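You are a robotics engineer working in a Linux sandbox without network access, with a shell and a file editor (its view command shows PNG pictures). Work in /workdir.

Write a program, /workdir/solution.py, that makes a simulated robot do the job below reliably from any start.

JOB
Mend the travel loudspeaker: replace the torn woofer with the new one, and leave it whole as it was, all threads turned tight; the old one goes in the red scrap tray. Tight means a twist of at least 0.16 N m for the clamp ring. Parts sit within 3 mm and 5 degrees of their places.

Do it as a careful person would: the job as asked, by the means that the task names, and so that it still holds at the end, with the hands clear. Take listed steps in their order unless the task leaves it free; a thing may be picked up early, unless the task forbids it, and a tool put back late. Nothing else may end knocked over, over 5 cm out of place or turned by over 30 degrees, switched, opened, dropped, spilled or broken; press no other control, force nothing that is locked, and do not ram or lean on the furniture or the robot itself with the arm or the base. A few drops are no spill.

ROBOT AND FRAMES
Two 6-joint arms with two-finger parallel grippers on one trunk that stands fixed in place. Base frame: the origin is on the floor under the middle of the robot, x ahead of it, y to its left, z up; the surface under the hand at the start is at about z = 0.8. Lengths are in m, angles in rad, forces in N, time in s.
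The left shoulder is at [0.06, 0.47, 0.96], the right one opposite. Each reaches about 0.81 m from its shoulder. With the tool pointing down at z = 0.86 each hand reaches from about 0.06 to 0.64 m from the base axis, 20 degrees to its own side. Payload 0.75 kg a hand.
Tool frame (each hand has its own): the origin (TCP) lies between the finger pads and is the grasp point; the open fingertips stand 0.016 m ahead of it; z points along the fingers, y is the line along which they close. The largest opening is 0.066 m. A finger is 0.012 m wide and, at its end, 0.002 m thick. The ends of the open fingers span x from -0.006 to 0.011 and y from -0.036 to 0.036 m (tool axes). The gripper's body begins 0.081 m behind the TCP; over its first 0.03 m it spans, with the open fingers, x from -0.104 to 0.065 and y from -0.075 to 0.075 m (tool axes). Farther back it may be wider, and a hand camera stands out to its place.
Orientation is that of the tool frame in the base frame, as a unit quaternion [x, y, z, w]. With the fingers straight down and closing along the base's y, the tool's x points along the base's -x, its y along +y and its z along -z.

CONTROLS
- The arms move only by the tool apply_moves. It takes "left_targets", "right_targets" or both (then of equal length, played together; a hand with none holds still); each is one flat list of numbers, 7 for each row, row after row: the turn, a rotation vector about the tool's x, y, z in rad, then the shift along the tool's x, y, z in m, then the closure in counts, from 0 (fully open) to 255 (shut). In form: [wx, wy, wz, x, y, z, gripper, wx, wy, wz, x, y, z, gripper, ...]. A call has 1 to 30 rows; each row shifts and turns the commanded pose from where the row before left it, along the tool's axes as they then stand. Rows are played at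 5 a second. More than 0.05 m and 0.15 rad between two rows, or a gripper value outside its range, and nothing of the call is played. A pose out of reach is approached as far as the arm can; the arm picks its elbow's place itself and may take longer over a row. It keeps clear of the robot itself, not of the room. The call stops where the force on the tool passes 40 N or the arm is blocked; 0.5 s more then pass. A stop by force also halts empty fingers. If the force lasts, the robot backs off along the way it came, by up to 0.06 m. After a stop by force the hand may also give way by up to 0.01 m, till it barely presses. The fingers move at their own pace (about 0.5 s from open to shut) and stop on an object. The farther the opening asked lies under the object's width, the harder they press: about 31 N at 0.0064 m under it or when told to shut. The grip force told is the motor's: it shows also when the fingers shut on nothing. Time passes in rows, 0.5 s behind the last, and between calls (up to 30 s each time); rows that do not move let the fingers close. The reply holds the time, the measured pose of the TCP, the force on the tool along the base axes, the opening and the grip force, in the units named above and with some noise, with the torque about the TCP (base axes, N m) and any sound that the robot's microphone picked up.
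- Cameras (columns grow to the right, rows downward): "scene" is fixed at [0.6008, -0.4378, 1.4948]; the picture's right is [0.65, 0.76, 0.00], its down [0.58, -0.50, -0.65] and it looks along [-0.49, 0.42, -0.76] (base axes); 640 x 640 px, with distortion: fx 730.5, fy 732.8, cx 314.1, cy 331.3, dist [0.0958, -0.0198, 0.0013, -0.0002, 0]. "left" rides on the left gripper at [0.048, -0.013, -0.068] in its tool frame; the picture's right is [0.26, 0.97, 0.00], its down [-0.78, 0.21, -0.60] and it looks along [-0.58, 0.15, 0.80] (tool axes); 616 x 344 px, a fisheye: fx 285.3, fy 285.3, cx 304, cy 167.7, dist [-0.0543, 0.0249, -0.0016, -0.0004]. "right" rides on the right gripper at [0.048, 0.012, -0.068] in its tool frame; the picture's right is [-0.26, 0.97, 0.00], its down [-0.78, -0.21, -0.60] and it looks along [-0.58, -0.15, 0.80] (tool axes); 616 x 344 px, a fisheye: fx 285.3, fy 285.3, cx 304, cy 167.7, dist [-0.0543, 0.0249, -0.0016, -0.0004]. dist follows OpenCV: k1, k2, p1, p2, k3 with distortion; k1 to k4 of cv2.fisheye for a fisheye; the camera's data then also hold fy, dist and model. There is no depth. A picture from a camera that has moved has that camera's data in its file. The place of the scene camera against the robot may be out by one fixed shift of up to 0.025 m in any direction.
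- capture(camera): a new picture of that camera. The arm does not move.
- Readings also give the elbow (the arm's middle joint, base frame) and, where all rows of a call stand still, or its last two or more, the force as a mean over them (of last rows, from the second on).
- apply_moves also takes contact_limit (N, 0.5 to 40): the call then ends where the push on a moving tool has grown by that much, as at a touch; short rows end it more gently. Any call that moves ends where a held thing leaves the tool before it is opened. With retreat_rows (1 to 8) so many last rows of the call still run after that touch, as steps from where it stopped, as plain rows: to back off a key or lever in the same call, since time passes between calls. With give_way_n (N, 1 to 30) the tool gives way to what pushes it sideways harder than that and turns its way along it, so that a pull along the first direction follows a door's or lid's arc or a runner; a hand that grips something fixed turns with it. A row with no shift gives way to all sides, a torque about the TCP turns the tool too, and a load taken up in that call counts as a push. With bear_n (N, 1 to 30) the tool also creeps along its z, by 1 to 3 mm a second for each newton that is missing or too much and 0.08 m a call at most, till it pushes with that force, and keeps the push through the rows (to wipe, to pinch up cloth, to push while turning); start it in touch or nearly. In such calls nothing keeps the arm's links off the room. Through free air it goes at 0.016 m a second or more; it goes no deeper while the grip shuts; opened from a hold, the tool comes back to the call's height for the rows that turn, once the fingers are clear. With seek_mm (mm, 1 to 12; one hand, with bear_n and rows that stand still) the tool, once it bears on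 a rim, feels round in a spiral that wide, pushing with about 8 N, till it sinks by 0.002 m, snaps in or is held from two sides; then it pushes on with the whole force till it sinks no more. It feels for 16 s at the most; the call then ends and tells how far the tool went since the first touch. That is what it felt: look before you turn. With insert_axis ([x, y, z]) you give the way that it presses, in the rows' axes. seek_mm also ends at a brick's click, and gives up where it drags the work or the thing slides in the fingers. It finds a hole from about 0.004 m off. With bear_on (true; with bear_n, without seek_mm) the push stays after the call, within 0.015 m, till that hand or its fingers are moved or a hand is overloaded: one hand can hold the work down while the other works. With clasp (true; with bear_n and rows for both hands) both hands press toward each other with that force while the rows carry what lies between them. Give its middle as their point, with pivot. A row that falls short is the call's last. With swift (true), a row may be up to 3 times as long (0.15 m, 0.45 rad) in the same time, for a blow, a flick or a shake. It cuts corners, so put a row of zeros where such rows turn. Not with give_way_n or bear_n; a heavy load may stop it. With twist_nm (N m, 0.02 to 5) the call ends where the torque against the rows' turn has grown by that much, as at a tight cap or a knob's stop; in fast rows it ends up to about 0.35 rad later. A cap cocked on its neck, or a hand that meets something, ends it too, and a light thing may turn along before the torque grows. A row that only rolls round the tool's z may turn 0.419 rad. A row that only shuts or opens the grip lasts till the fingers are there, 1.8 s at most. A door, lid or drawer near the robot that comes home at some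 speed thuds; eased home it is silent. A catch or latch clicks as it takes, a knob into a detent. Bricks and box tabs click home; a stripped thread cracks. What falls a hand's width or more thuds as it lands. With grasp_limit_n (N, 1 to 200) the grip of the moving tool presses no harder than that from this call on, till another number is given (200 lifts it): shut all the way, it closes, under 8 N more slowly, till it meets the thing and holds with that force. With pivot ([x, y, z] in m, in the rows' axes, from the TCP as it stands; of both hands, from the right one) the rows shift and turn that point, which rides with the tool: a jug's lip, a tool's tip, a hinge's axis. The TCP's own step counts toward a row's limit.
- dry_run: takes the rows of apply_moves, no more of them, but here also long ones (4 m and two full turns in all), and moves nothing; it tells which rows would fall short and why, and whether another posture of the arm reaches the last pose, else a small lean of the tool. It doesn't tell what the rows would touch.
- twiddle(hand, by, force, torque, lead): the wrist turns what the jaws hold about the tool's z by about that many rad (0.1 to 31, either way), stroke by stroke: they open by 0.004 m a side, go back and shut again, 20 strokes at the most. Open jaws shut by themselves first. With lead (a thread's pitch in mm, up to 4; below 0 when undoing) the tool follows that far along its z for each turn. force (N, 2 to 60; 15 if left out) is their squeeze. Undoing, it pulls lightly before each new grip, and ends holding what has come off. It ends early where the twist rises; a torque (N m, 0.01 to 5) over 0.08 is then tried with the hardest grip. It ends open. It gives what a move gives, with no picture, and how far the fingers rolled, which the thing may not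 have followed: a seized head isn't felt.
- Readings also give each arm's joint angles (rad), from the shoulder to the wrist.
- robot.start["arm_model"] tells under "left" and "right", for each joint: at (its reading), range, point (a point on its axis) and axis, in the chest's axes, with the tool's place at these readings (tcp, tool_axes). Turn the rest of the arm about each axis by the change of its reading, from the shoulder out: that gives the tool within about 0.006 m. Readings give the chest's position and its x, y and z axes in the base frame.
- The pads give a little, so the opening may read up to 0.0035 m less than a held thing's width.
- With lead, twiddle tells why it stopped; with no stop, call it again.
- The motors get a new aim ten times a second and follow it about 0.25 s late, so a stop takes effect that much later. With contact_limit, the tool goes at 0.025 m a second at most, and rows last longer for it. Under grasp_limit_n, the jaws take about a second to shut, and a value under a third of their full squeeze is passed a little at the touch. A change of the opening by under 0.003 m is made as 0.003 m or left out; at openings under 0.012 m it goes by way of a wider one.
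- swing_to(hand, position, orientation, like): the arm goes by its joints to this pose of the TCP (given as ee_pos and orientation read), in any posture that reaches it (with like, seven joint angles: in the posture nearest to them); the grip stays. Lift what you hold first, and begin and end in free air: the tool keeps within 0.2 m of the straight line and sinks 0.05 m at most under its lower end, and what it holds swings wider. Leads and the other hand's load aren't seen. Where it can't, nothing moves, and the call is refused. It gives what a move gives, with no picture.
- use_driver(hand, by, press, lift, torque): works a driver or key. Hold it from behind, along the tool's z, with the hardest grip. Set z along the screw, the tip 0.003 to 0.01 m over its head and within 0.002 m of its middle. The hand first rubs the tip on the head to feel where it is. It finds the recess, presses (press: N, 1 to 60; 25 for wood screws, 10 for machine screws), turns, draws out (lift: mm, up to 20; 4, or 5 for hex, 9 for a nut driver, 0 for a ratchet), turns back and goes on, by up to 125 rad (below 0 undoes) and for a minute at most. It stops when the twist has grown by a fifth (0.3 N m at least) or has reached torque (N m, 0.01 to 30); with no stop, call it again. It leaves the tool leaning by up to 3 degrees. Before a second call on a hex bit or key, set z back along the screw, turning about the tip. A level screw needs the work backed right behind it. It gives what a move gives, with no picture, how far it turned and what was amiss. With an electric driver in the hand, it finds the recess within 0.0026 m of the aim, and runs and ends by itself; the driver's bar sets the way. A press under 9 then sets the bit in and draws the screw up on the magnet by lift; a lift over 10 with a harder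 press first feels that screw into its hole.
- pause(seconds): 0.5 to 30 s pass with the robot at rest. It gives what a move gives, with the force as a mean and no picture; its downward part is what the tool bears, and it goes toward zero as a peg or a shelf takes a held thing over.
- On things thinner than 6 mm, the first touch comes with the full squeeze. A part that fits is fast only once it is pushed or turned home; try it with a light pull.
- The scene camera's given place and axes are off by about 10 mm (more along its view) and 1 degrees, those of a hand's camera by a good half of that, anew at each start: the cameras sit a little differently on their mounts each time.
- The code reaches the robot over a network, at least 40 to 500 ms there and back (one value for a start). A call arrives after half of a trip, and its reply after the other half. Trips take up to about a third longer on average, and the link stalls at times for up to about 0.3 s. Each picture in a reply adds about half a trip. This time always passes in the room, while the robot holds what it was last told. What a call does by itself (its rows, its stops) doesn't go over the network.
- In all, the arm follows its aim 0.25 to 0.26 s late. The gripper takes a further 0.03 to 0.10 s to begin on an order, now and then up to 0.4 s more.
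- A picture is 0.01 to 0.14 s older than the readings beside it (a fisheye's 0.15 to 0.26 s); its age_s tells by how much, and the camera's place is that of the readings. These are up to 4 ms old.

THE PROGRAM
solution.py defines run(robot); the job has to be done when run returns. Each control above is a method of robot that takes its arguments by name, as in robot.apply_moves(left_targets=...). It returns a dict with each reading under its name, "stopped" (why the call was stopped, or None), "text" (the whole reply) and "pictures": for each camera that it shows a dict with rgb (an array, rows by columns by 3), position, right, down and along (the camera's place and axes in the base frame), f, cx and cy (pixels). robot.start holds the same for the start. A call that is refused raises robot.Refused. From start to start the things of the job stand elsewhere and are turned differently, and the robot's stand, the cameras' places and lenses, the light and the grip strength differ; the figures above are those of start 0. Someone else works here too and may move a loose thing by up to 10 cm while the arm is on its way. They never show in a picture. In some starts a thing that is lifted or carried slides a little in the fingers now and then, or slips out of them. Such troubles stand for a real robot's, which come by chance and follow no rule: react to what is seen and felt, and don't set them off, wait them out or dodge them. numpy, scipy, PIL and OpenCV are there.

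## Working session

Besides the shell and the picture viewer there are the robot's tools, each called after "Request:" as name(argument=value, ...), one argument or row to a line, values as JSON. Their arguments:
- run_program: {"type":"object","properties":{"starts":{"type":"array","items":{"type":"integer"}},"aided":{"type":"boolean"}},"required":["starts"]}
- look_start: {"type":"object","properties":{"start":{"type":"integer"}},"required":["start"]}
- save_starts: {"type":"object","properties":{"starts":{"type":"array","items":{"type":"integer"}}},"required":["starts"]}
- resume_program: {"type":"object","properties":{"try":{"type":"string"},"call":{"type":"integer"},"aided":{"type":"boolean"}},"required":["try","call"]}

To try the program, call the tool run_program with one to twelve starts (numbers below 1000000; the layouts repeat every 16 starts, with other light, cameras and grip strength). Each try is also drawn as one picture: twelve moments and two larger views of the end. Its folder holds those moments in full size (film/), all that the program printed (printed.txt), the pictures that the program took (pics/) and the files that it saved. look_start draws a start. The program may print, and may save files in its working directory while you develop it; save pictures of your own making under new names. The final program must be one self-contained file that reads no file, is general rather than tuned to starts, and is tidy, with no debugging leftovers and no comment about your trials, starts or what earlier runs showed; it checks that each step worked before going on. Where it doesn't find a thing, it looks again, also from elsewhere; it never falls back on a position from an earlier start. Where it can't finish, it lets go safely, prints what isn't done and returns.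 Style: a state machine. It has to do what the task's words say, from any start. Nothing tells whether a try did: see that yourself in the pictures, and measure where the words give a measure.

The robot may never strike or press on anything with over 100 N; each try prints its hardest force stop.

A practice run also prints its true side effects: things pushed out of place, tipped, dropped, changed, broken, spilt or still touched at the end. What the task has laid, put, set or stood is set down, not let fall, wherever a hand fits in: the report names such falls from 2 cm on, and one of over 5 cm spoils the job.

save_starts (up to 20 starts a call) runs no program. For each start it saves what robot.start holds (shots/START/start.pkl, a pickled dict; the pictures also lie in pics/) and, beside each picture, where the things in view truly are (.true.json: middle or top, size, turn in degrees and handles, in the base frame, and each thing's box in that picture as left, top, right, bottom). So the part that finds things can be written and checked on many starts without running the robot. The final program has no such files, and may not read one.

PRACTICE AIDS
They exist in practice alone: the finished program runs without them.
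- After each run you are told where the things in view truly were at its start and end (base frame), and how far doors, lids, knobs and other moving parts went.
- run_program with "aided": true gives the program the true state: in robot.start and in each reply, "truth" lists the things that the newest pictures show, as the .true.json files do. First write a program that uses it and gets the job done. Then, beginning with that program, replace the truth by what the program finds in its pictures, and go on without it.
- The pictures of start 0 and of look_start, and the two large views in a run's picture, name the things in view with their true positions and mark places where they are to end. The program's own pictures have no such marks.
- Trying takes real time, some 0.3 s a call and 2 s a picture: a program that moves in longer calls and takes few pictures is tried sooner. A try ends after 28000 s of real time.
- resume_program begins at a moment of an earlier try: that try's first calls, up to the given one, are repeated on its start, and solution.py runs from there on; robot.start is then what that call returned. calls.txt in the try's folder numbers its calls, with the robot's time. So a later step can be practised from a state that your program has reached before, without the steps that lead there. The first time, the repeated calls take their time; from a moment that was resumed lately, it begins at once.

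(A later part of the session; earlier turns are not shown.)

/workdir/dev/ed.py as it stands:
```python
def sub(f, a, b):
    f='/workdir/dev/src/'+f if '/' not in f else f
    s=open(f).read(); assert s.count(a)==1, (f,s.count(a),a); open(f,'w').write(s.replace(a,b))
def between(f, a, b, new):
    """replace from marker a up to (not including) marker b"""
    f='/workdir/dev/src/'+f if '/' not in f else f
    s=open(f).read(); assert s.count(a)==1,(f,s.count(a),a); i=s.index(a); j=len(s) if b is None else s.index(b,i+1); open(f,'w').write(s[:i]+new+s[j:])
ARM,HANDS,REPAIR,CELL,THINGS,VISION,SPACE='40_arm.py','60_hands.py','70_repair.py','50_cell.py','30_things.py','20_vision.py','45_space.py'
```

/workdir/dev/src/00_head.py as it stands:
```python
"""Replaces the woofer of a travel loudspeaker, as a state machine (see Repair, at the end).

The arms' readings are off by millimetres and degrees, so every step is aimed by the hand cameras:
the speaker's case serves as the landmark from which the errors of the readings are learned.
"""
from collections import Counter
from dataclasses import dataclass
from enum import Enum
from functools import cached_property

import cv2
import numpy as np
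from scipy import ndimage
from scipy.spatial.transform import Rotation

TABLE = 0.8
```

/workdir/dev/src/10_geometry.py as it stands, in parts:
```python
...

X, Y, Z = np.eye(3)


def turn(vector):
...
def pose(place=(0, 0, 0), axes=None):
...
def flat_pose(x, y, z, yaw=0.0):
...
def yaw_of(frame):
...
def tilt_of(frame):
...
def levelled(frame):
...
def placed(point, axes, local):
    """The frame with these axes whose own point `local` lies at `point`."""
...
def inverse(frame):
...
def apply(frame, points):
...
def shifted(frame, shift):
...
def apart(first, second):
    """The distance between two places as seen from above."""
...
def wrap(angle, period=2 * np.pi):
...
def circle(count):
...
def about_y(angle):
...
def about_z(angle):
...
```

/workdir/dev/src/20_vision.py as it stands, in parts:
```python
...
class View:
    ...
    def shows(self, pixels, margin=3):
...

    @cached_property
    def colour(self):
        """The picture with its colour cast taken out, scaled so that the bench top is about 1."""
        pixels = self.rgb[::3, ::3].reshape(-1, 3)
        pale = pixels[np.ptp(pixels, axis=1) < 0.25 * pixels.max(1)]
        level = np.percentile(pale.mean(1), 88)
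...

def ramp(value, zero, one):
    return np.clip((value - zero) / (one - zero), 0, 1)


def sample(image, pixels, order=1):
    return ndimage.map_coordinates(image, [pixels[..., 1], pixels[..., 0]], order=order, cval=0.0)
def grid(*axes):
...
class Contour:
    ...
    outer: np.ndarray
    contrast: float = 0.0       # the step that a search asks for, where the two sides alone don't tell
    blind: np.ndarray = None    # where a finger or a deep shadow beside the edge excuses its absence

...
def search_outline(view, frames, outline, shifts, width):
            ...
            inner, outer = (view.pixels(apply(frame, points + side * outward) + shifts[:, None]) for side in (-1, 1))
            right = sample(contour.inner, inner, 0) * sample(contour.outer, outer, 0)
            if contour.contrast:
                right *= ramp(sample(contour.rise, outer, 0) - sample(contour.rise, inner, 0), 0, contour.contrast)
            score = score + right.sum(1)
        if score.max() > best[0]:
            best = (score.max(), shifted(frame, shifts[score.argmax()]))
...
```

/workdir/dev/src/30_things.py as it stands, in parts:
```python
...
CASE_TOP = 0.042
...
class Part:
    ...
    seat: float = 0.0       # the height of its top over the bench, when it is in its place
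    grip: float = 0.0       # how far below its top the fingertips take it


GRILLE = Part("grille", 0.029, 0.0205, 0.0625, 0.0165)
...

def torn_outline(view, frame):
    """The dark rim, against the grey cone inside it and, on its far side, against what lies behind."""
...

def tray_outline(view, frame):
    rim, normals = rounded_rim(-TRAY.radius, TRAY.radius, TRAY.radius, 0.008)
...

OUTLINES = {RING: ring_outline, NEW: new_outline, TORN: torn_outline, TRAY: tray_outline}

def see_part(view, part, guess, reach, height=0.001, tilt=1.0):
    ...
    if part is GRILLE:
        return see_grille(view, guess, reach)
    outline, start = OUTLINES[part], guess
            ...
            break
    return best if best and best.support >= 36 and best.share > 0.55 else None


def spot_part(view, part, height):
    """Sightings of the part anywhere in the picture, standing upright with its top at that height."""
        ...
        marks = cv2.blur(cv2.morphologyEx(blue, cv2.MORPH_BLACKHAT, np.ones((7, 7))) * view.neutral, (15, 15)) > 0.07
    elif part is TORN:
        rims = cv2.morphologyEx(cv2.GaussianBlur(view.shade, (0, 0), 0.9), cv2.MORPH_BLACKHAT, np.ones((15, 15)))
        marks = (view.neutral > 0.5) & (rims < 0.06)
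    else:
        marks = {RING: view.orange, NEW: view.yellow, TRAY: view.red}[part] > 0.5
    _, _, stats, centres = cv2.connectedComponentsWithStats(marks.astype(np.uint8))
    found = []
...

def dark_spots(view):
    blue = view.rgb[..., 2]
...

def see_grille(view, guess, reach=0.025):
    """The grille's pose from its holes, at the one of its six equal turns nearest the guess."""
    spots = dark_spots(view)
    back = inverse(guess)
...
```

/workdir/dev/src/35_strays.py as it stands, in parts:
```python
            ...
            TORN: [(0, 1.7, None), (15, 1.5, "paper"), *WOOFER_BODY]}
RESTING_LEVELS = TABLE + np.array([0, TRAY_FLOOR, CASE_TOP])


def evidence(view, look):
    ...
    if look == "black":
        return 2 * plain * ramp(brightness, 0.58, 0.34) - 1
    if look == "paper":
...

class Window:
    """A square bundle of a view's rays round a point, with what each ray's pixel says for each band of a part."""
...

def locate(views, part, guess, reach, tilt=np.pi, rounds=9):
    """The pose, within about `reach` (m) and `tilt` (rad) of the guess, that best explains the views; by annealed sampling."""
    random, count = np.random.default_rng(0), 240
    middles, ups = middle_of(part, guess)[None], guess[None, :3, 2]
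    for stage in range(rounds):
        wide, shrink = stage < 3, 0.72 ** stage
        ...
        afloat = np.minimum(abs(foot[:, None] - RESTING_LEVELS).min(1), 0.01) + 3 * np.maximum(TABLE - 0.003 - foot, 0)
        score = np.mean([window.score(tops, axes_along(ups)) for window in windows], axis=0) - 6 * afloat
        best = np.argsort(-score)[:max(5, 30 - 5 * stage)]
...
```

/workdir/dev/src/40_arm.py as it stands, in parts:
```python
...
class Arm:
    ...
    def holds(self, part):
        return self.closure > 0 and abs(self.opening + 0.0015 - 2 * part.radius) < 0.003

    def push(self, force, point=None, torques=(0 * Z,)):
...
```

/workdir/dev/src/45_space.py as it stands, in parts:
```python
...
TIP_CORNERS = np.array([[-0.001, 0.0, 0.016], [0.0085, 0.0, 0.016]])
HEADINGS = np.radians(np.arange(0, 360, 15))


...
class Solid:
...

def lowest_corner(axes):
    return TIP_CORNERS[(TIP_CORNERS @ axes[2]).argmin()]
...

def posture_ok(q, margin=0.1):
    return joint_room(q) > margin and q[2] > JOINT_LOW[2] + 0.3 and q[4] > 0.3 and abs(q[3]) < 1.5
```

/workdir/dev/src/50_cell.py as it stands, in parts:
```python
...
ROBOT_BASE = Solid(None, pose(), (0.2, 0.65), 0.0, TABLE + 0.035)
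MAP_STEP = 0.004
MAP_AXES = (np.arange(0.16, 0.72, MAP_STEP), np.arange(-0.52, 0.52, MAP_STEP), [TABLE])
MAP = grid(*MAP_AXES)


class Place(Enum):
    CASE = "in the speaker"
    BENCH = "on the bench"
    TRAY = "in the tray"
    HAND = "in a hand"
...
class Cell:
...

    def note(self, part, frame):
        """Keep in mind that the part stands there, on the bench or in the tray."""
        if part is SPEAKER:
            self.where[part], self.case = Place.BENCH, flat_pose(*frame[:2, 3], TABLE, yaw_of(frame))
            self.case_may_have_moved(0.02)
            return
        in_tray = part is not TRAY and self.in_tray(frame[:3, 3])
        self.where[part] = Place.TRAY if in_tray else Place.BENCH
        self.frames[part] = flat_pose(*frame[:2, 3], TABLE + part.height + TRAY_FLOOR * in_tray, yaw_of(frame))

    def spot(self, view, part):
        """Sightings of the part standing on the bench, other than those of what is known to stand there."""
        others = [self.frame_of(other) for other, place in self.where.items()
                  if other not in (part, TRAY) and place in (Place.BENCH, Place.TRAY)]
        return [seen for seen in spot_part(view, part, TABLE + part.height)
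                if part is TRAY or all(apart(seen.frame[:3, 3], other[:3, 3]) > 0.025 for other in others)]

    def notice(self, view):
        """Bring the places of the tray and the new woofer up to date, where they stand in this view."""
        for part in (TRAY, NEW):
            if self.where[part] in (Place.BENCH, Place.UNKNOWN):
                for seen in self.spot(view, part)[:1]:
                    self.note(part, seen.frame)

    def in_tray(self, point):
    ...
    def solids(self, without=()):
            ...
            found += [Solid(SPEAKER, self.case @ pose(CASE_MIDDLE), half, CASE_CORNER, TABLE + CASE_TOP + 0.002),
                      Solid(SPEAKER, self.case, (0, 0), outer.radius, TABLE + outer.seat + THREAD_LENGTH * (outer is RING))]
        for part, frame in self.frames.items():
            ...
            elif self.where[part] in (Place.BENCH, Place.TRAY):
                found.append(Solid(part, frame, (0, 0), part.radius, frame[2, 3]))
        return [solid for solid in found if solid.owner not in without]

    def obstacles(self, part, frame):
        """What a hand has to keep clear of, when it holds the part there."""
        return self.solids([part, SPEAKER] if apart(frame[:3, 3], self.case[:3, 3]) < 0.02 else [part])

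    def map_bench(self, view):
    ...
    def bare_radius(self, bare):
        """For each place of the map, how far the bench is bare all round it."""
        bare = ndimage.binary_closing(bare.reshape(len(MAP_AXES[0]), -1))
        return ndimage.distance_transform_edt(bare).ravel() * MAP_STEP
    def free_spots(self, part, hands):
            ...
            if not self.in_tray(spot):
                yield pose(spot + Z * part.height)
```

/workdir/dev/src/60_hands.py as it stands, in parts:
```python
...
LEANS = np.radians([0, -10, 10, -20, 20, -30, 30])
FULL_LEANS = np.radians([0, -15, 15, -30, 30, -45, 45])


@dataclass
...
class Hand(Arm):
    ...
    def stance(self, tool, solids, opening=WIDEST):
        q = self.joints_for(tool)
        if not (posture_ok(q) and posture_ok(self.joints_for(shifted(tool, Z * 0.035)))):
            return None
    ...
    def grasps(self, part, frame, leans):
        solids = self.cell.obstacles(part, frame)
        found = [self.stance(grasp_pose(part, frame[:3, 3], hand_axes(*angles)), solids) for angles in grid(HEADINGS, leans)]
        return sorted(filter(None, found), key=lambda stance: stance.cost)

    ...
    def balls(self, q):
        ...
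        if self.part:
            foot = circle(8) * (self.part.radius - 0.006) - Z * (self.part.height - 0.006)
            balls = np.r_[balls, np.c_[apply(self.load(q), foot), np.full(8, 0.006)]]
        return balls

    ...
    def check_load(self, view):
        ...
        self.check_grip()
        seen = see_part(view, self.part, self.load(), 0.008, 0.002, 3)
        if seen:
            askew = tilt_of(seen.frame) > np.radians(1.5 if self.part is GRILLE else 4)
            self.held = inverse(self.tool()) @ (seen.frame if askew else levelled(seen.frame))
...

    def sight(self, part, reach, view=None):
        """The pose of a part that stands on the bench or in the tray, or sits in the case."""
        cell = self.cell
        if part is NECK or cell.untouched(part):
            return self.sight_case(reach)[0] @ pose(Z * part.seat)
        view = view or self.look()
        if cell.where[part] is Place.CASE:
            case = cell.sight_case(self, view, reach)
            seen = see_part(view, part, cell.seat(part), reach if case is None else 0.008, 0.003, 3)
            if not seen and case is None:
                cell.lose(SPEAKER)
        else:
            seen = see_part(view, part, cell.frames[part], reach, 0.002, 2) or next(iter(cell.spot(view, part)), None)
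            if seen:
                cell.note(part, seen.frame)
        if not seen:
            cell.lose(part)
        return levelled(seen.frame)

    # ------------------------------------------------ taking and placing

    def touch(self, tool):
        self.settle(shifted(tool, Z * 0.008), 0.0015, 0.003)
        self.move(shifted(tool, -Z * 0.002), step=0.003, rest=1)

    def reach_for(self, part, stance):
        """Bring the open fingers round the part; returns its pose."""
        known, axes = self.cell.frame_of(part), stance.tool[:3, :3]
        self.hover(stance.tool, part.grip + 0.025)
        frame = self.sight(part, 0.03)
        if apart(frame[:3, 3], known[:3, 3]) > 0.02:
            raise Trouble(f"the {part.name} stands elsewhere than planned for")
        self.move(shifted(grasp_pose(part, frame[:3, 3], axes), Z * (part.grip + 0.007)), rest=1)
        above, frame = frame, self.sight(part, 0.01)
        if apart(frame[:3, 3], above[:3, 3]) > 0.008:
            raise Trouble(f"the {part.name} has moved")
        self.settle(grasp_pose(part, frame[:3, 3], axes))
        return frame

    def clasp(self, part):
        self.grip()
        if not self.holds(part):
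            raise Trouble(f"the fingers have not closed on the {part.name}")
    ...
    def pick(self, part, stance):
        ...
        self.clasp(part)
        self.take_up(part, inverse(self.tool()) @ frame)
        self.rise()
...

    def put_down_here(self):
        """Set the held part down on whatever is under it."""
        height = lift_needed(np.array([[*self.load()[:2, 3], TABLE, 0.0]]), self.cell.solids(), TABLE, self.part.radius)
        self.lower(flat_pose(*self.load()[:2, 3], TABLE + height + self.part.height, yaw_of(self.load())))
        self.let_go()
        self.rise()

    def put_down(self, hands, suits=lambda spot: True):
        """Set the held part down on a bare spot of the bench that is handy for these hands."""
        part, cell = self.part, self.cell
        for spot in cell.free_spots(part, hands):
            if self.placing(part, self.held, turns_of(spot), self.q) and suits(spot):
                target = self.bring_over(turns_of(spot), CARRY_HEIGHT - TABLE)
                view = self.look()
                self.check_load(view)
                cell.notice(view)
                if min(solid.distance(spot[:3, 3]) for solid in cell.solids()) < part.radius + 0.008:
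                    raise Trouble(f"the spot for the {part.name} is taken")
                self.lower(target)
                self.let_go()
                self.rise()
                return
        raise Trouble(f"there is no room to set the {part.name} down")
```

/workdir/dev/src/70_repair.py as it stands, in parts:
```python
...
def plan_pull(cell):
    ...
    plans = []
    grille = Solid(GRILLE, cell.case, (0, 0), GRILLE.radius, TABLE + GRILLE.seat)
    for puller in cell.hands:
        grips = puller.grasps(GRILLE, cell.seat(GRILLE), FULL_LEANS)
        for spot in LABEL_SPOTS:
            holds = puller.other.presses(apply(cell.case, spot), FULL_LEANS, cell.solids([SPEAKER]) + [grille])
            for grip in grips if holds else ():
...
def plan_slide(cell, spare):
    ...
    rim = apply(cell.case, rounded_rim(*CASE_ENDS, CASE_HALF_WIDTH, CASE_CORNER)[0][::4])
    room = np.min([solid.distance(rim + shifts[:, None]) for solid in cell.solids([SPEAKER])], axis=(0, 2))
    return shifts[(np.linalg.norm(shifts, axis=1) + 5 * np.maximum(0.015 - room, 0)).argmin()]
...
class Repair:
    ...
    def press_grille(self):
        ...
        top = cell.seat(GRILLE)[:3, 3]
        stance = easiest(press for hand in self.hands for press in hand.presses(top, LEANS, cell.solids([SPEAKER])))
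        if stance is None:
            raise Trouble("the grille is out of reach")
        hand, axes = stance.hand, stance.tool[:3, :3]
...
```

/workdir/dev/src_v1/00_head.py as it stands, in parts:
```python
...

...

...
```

View /tmp/m.png

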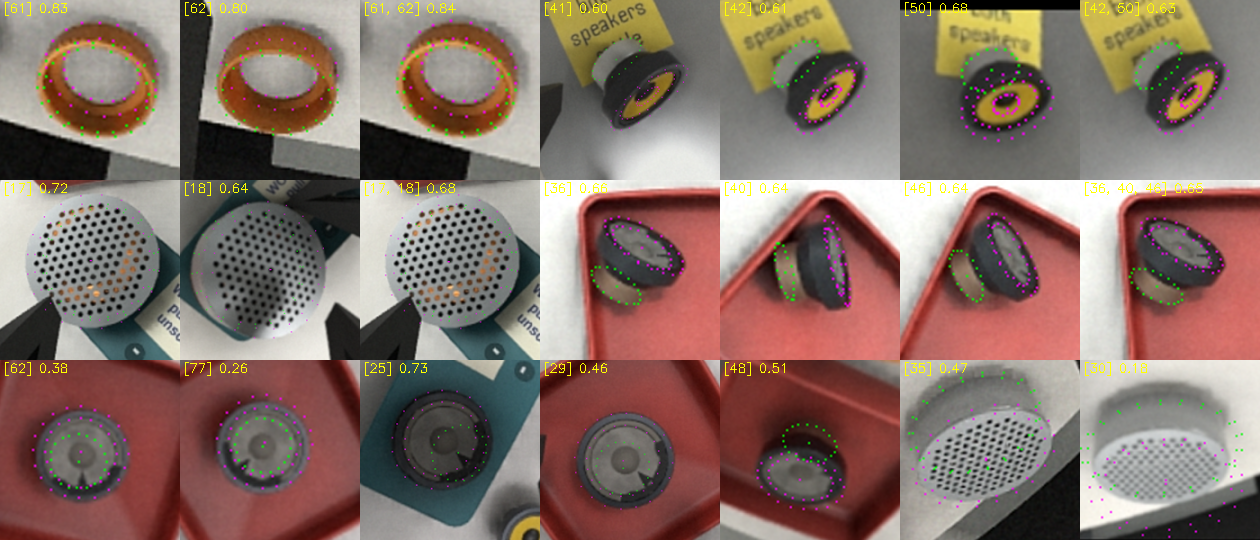

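```bash
cd /workdir
cat > /tmp/e.py <<'E'
exec(open('/workdir/dev/ed.py').read())
STRAYS='35_strays.py'
# ---- things
sub(THINGS,'''    grip: float = 0.0       # how far below its top the fingertips take it
''','''    grip: float = 0.0       # how far below its top the fingertips take it
''')
between(THINGS,'def torn_outline','def tray_outline','')
sub(THINGS,'NEW: new_outline, TORN: torn_outline, ','NEW: new_outline, ')
between(THINGS,'    elif part is TORN:\n        rims','    else:\n        marks = {RING','')
sub(THINGS,'best.share > 0.55 else None','best.share > (0.7 if part is RING else 0.55) else None')
between(THINGS,'def dark_spots','    peaks = ','''def hole_spots(view, bright):
    """The middles of dark spots; with `bright`, also of those through which the bench shines."""
    blue = view.rgb[..., 2]
    if bright:
        face = cv2.medianBlur(view.rgb.astype(np.uint8), 17).astype(np.float32)
        depth = ndimage.gaussian_filter(np.minimum(abs(view.rgb - face).max(2) / (face.max(2) + 12), 0.3), 1.3) * 2.5
    else:
        around = cv2.morphologyEx(blue, cv2.MORPH_CLOSE, cv2.getStructuringElement(cv2.MORPH_ELLIPSE, (11, 11)))
        depth = ndimage.gaussian_filter((around - blue) / (around + 12), 0.5)
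''')
sub(THINGS,'''def see_grille(view, guess, reach=0.025):''','''def see_grille(view, guess, reach, bright=False):''')
sub(THINGS,'spots = dark_spots(view)','spots = hole_spots(view, bright)')
sub(THINGS,'return see_grille(view, guess, reach)','return see_grille(view, guess, reach) or see_grille(view, guess, reach, bright=True)')
sub(VISION,'''    @cached_property
    def vivid(self):
        """Rises from a dark grey thing to anything brighter or more coloured."""
        return self.shade + 0.6 * self.saturation
''','')
between(VISION,'    @cached_property\n    def shade','def ramp','\n')
s=open('/workdir/dev/src/'+VISION).read().replace('\n\n\n\ndef ramp','\n\n\ndef ramp').replace('''    contrast: float = 0.0       # the step that a search asks for, where the two sides alone don't tell
''','').replace('''            right = sample(contour.inner, inner, 0) * sample(contour.outer, outer, 0)
            if contour.contrast:
                right *= ramp(sample(contour.rise, outer, 0) - sample(contour.rise, inner, 0), 0, contour.contrast)
            score = score + right.sum(1)
''','''            score = score + (sample(contour.inner, inner, 0) * sample(contour.outer, outer, 0)).sum(1)
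''');open('/workdir/dev/src/'+VISION,'w').write(s)
# ---- strays
sub(STRAYS,'ramp(brightness, 0.58, 0.34)','ramp(brightness, 0.75, 0.35)')
sub(STRAYS,'''RESTING_LEVELS = TABLE + np.array([0, TRAY_FLOOR, CASE_TOP])
''','''MAGNET_RADIUS = 0.013
RESTING_LEVELS = TABLE + np.array([0, TRAY_FLOOR, CASE_TOP])
RESTING_TILTS = np.radians([0, 67, 90, 180])
''')
sub(STRAYS,'''class Window:''','''def resting(part, point, tilt=0.0):
    """The poses, all round, in which the part rests on the point with that tilt."""
    poses = []
    for heading in HEADINGS[::1 if tilt else 2]:
        axes = about_z(heading) @ about_y(tilt)
        poses.append(pose(point + axes[:, 2] * [1, 1, 0] * part.height / 2 + Z * extent(part, axes[:, 2])[0], axes))
    return poses


class Window:''')
sub(STRAYS,'''def locate(views, part, guess, reach, tilt=np.pi, rounds=9):
    """The pose, within about `reach` (m) and `tilt` (rad) of the guess, that best explains the views; by annealed sampling."""''','''def locate(views, part, guess, reach, tilt=np.pi):
    """The pose within about `reach` (m) and `tilt` (rad) of the guess that best explains the views, or None."""''')
sub(STRAYS,'range(rounds)','range(9)')
between(STRAYS,'        score = np.mean([window.score',None,'''        leaning = np.minimum(abs(np.arccos(ups[:, 2:].clip(-1, 1)) - RESTING_TILTS).min(1), 0.25)
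        score = np.mean([window.score(tops, axes_along(ups)) for window in windows], axis=0) - 6 * afloat - 0.15 * leaning
        best = np.argsort(-score)[:max(5, 30 - 5 * stage)]
        middles, ups = middles[best], ups[best]
    frame = placed(middles[0], axes_along(ups[0]), -Z * part.height / 2)
    return frame if np.mean([window.contrast(frame) for window in windows]) > 0.3 else None


def likely_places(view, part):
    """Points on the bench at which the view shows a patch of the part's size and look, the clearest first."""
    points = MAP + Z * 0.015
    pixels = view.pixels(points)
    looks = {GRILLE: ["holes"], RING: ["orange"], NEW: ["black", "yellow"], TORN: ["black"]}[part]
    image = cv2.GaussianBlur(np.max([evidence(view, look) for look in looks], axis=0), (0, 0), 1.0)
    shown = view.shows(pixels).reshape(MAP_SHAPE).astype(float)
    plan, size = sample(image, pixels).reshape(MAP_SHAPE) * shown, part.radius / MAP_STEP
    inner, outer = (ndimage.gaussian_filter(plan, width) / (ndimage.gaussian_filter(shown, width) + 0.05)
                    for width in (0.7 * size, 2 * size))
    patch = (inner - outer) * shown
    peaks = np.flatnonzero((patch == ndimage.maximum_filter(patch, int(2 * size))) & (patch > 0.25))
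    return points[peaks[np.argsort(-patch.ravel()[peaks])]]
''')
sub(SPACE,'HEADINGS = np.radians(np.arange(0, 360, 15))\n','')
sub('10_geometry.py','X, Y, Z = np.eye(3)\n','X, Y, Z = np.eye(3)\nHEADINGS = np.radians(np.arange(0, 360, 15))\n')
sub(CELL,'''MAP_STEP = 0.004
MAP_AXES = (np.arange(0.16, 0.72, MAP_STEP), np.arange(-0.52, 0.52, MAP_STEP), [TABLE])
MAP = grid(*MAP_AXES)
''','')
sub(STRAYS,'''RESTING_TILTS = np.radians([0, 67, 90, 180])
''','''RESTING_TILTS = np.radians([0, 67, 90, 180])
MAP_STEP = 0.004
MAP_SHAPE = (140, 260)
MAP = grid(*(np.arange(count) * MAP_STEP for count in MAP_SHAPE), [0.0]) + [0.16, -0.52, TABLE]     # points all over the bench
''')
sub(CELL,'bare.reshape(len(MAP_AXES[0]), -1)','bare.reshape(MAP_SHAPE)')
# ---- space
between(SPACE,'def lowest_corner','def posture_ok','''def lowest_corner(axes, up=Z):
    return TIP_CORNERS[(TIP_CORNERS @ (up @ axes)).argmin()]


def grasp_pose(part, frame, axes, across=0.003):
    """The tool's pose when it holds the part by the end that faces it, `across` along the pads' width."""
    face, up = frame[:3, 3], frame[:3, 2]
    if up @ axes[:, 2] > 0:
        face, up = face - up * part.height, -up
    pad = np.array([across, 0.0, TIP[2] - part.grip / 2])
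    return placed(face - up * (part.grip + (lowest_corner(axes, up) - pad) @ (up @ axes)), axes, pad)


def held_frame(tool, frame):
    """The part's frame in the tool's. One that isn't upright counts as turned with its y along the tool's."""
    held = inverse(tool) @ frame
    return held if upright(frame) else held @ flat_pose(0, 0, 0, wrap(np.arctan2(-held[1, 0], held[1, 1]), np.pi))


''')
# ---- arm
sub(ARM,'''        return self.closure > 0 and abs(self.opening + 0.0015 - 2 * part.radius) < 0.003
''','''        radii = (part.radius, MAGNET_RADIUS) if part in (NEW, TORN) else (part.radius,)
        return self.closure > 0 and any(abs(self.opening + 0.0015 - 2 * radius) < 0.003 for radius in radii)
''')
# ---- cell
sub(CELL,'''    CASE = "in the speaker"
    BENCH = "on the bench"
''','''    CASE = "seated in the speaker"
    BENCH = "on the bench, or loose on the speaker"
''')
between(CELL,'    def note','    def spot','''    def note(self, part, frame):
        """Keep in mind that the part lies there, out of its seat."""
        if part is SPEAKER:
            self.where[part], self.case = Place.BENCH, flat_pose(*frame[:2, 3], TABLE, yaw_of(frame))
            self.case_may_have_moved(0.02)
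            return
        in_tray = part is not TRAY and self.in_tray(middle_of(part, frame)) and not on_case(part, frame)
        self.where[part] = Place.TRAY if in_tray else Place.BENCH
        if part is TRAY or (upright(frame) and not on_case(part, frame)):
            frame = flat_pose(*frame[:2, 3], TABLE + part.height + TRAY_FLOOR * in_tray, yaw_of(frame))
        self.frames[part] = frame

    def astray(self, part):
        """Whether the part has fallen over, or lies loose on the speaker."""
        return (self.where[part] in (Place.BENCH, Place.TRAY)
                and (not upright(self.frames[part]) or on_case(part, self.frames[part])))

    def taken(self, point, part):
        """Whether some other part is known to lie at the point."""
        return any(apart(point, self.frames[other][:3, 3]) < 0.025 for other in (GRILLE, RING, TORN, NEW)
                   if other is not part and self.where[other] in (Place.BENCH, Place.TRAY))

''')
between(CELL,'    def spot','    def notice','''    def spot(self, view, part):
        """A sighting of the part standing anywhere on the bench, or None."""
        return next((seen for seen in spot_part(view, part, TABLE + part.height)
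                     if part is TRAY or not self.taken(seen.frame[:3, 3], part)), None)

''')
sub(CELL,'''            if self.where[part] in (Place.BENCH, Place.UNKNOWN):
                for seen in self.spot(view, part)[:1]:
                    self.note(part, seen.frame)
''','''            if self.where[part] in (Place.BENCH, Place.UNKNOWN) and part not in self.handled:
                if seen := self.spot(view, part):
                    self.note(part, seen.frame)
''')
sub(CELL,'Solid(SPEAKER, self.case, (0, 0), outer','Solid(NECK, self.case, (0, 0), outer')
sub(CELL,'''                found.append(Solid(part, frame, (0, 0), part.radius, frame[2, 3]))
''','''                top = frame[2, 3] + extent(part, frame[:3, 2])[1]
                found.append(Solid(part, pose(middle_of(part, frame)), (0, 0), part.radius + 0.004 * self.astray(part), top))
''')
sub(CELL,'''        return self.solids([part, SPEAKER] if apart(frame[:3, 3], self.case[:3, 3]) < 0.02 else [part])
''','''        if apart(frame[:3, 3], self.case[:3, 3]) < 0.02:
            return self.solids([part, SPEAKER, NECK])
        return self.solids([part, SPEAKER] if on_case(part, frame) else [part])
''')
sub(CELL,'yield pose(spot + Z * part.height)','yield spot')
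sub(STRAYS,'''def resting(''','''def on_case(part, frame):
    return frame[2, 3] - extent(part, frame[:3, 2])[0] > TABLE + 0.028


def resting(''')
sub(REPAIR,'cell.solids([SPEAKER]) + [grille])','cell.solids([SPEAKER]))')
sub(REPAIR,'''    grille = Solid(GRILLE, cell.case, (0, 0), GRILLE.radius, TABLE + GRILLE.seat)
''','')
sub(REPAIR,'for solid in cell.solids([SPEAKER])], axis','for solid in cell.solids([SPEAKER, NECK])], axis')
sub(REPAIR,'LEANS, cell.solids([SPEAKER])))\n        if stance is None:\n            raise Trouble("the grille is out','LEANS, cell.solids([SPEAKER, NECK])))\n        if stance is None:\n            raise Trouble("the grille is out')
# ---- hands
sub(HANDS,'''        if not (posture_ok(q) and posture_ok(''','''        if tool[2, 2] > -0.64 or not (posture_ok(q) and posture_ok(''')
sub(HANDS,'''        solids = self.cell.obstacles(part, frame)
        found = [self.stance(grasp_pose(part, frame[:3, 3], hand_axes(*angles)), solids) for angles in grid(HEADINGS, leans)]
''','''        solids, headings = self.cell.obstacles(part, frame), HEADINGS
        if np.sin(tilt_of(frame)) > 0.2:
            headings = np.arctan2(frame[1, 2], frame[0, 2]) + np.array([0, np.pi])
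        found = [self.stance(grasp_pose(part, frame, hand_axes(*angles)), solids) for angles in grid(headings, leans)]
''')
sub(HANDS,'''            foot = circle(8) * (self.part.radius - 0.006) - Z * (self.part.height - 0.006)
            balls = np.r_[balls, np.c_[apply(self.load(q), foot), np.full(8, 0.006)]]
''','''            rim = circle(8) * (self.part.radius - 0.006)
            rims = np.r_[rim - Z * 0.006, rim - Z * (self.part.height - 0.006)]
            balls = np.r_[balls, np.c_[apply(self.load(q), rims), np.full(16, 0.006)]]
''')
sub(HANDS,'''        seen = see_part(view, self.part, self.load(), 0.008, 0.002, 3)
        if seen:
''','''        if self.part is TORN or not upright(self.load()):
            return
        if seen := see_part(view, self.part, self.load(), 0.008, 0.002, 3):
''')
between(HANDS,'    def sight(self','    # ------------------------------------------------ taking and placing','''    def sight(self, part, reach, view=None):
        """The pose of a part that lies on the bench or in the tray, or sits in the case."""
        cell, seated = self.cell, part is NECK or self.cell.where[part] is Place.CASE
        if seated and (part in (NECK, TORN) or cell.untouched(part)):
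            return self.sight_case(reach)[0] @ pose(Z * part.seat)
        view = view or self.look()
        if seated:
            case = cell.sight_case(self, view, reach)
            if seen := see_part(view, part, cell.seat(part), reach if case is None else 0.008, 0.003, 3):
                return levelled(seen.frame)
            cell.lose(SPEAKER if case is None else part)
        if part is TORN or cell.astray(part):
            frame = locate([view], part, cell.frames[part], min(reach, 0.02), 0.12)
        else:
            seen = see_part(view, part, cell.frames[part], reach, 0.002, 2) or cell.spot(view, part)
            frame = seen.frame if seen else None
        if frame is None:
            cell.lose(part)
        cell.note(part, frame)
        return levelled(frame) if upright(frame) else frame

    def inspect(self, part, guess):
        """The pose of a part that may lie anyhow, from close views from two sides; or None."""
        views, postures = [], []
        while len(views) < 2 and self.go_to_view(middle_of(part, guess), 0.17, postures):
            postures.append(self.q.copy())
            views.append(self.look())
            self.cell.sight_case(self, views[-1])
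        frame = locate(views, part, guess, 0.025) if views else None
        if frame is not None and part is not TORN and tilt_of(frame) < 0.6:
            seen = see_part(views[-1], part, frame, 0.008, 0.003, 6)
            frame = seen.frame if seen else frame
        return frame

''')
between(HANDS,'    def reach_for','    def clasp','''    def reach_for(self, part, stance):
        """Bring the open fingers round the part; returns its pose."""
        known, axes = self.cell.frame_of(part), stance.tool[:3, :3]
        top = known[2, 3] + (0.0 if upright(known) else extent(part, known[:3, 2])[1])
        depth = top - apply(stance.tool, lowest_corner(axes))[2]
        self.hover(stance.tool, depth + 0.025)
        frame = self.sight(part, 0.03)
        if apart(frame[:3, 3], known[:3, 3]) > 0.02:
            raise Trouble(f"the {part.name} stands elsewhere than planned for")
        self.move(shifted(grasp_pose(part, frame, axes), Z * (depth + 0.007)), rest=1)
        above, frame = frame, self.sight(part, 0.01)
        if apart(frame[:3, 3], above[:3, 3]) > 0.008:
            raise Trouble(f"the {part.name} has moved")
        self.settle(grasp_pose(part, frame, axes))
        return frame

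''')
sub(HANDS,'self.take_up(part, inverse(self.tool()) @ frame)','self.take_up(part, held_frame(self.tool(), frame))')
between(HANDS,'    def put_down_here',None,'''    def put_down_here(self):
        """Set the held part down on whatever is under it."""
        frame = self.load()
        height = lift_needed(np.array([[*frame[:2, 3], TABLE, 0.0]]), self.cell.solids(), TABLE, self.part.radius)
        self.lower(shifted(frame, Z * (TABLE + height + extent(self.part, frame[:3, 2])[0] - frame[2, 3])))
        self.let_go()
        self.rise()

    def put_down(self, hands, suits=lambda spot: True):
        """Set the held part down on a bare spot that is handy for these hands: upright if it can be, else on its edge."""
        part, cell = self.part, self.cell
        for tilts in ([0.0], ON_EDGE, [tilt_of(self.load())]):
            for spot in islice(cell.free_spots(part, hands), 60):
                targets = [target for tilt in tilts for target in resting(part, spot, tilt)]
                if self.placing(part, self.held, targets, self.q) and suits(targets[0]):
                    target = self.bring_over(targets, CARRY_HEIGHT - TABLE)
                    view = self.look()
                    self.check_load(view)
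                    cell.notice(view)
                    if min(solid.distance(spot) for solid in cell.solids()) < part.radius + 0.008:
                        raise Trouble(f"the spot for the {part.name} is taken")
                    self.lower(target)
                    self.let_go()
                    self.rise()
                    return
        raise Trouble(f"there is no room to set the {part.name} down")
''')
sub(HANDS,'''FULL_LEANS = np.radians([0, -15, 15, -30, 30, -45, 45])
''','''FULL_LEANS = np.radians([0, -15, 15, -30, 30, -45, 45])
ON_EDGE = np.radians([90, -90])
''')
sub('00_head.py','from functools import cached_property\n','from functools import cached_property\nfrom itertools import islice\n')
E
python3 /tmp/e.py; grep -n "grasp_pose\|cell.spot\|\.spot(" dev/src/70_repair.py
```

```text
191:            found = [find_case(view, self.cell.case_outline())] if part is SPEAKER else self.cell.spot(view, part)
339:            grasp = grasp_pose(RING, ring[:3, 3], hand_axes(heading_of(worker.tool()), 0), 0.0)
353:        q = worker.joints_for(grasp_pose(RING, top, hand_axes(0, 0), 0.0))
```

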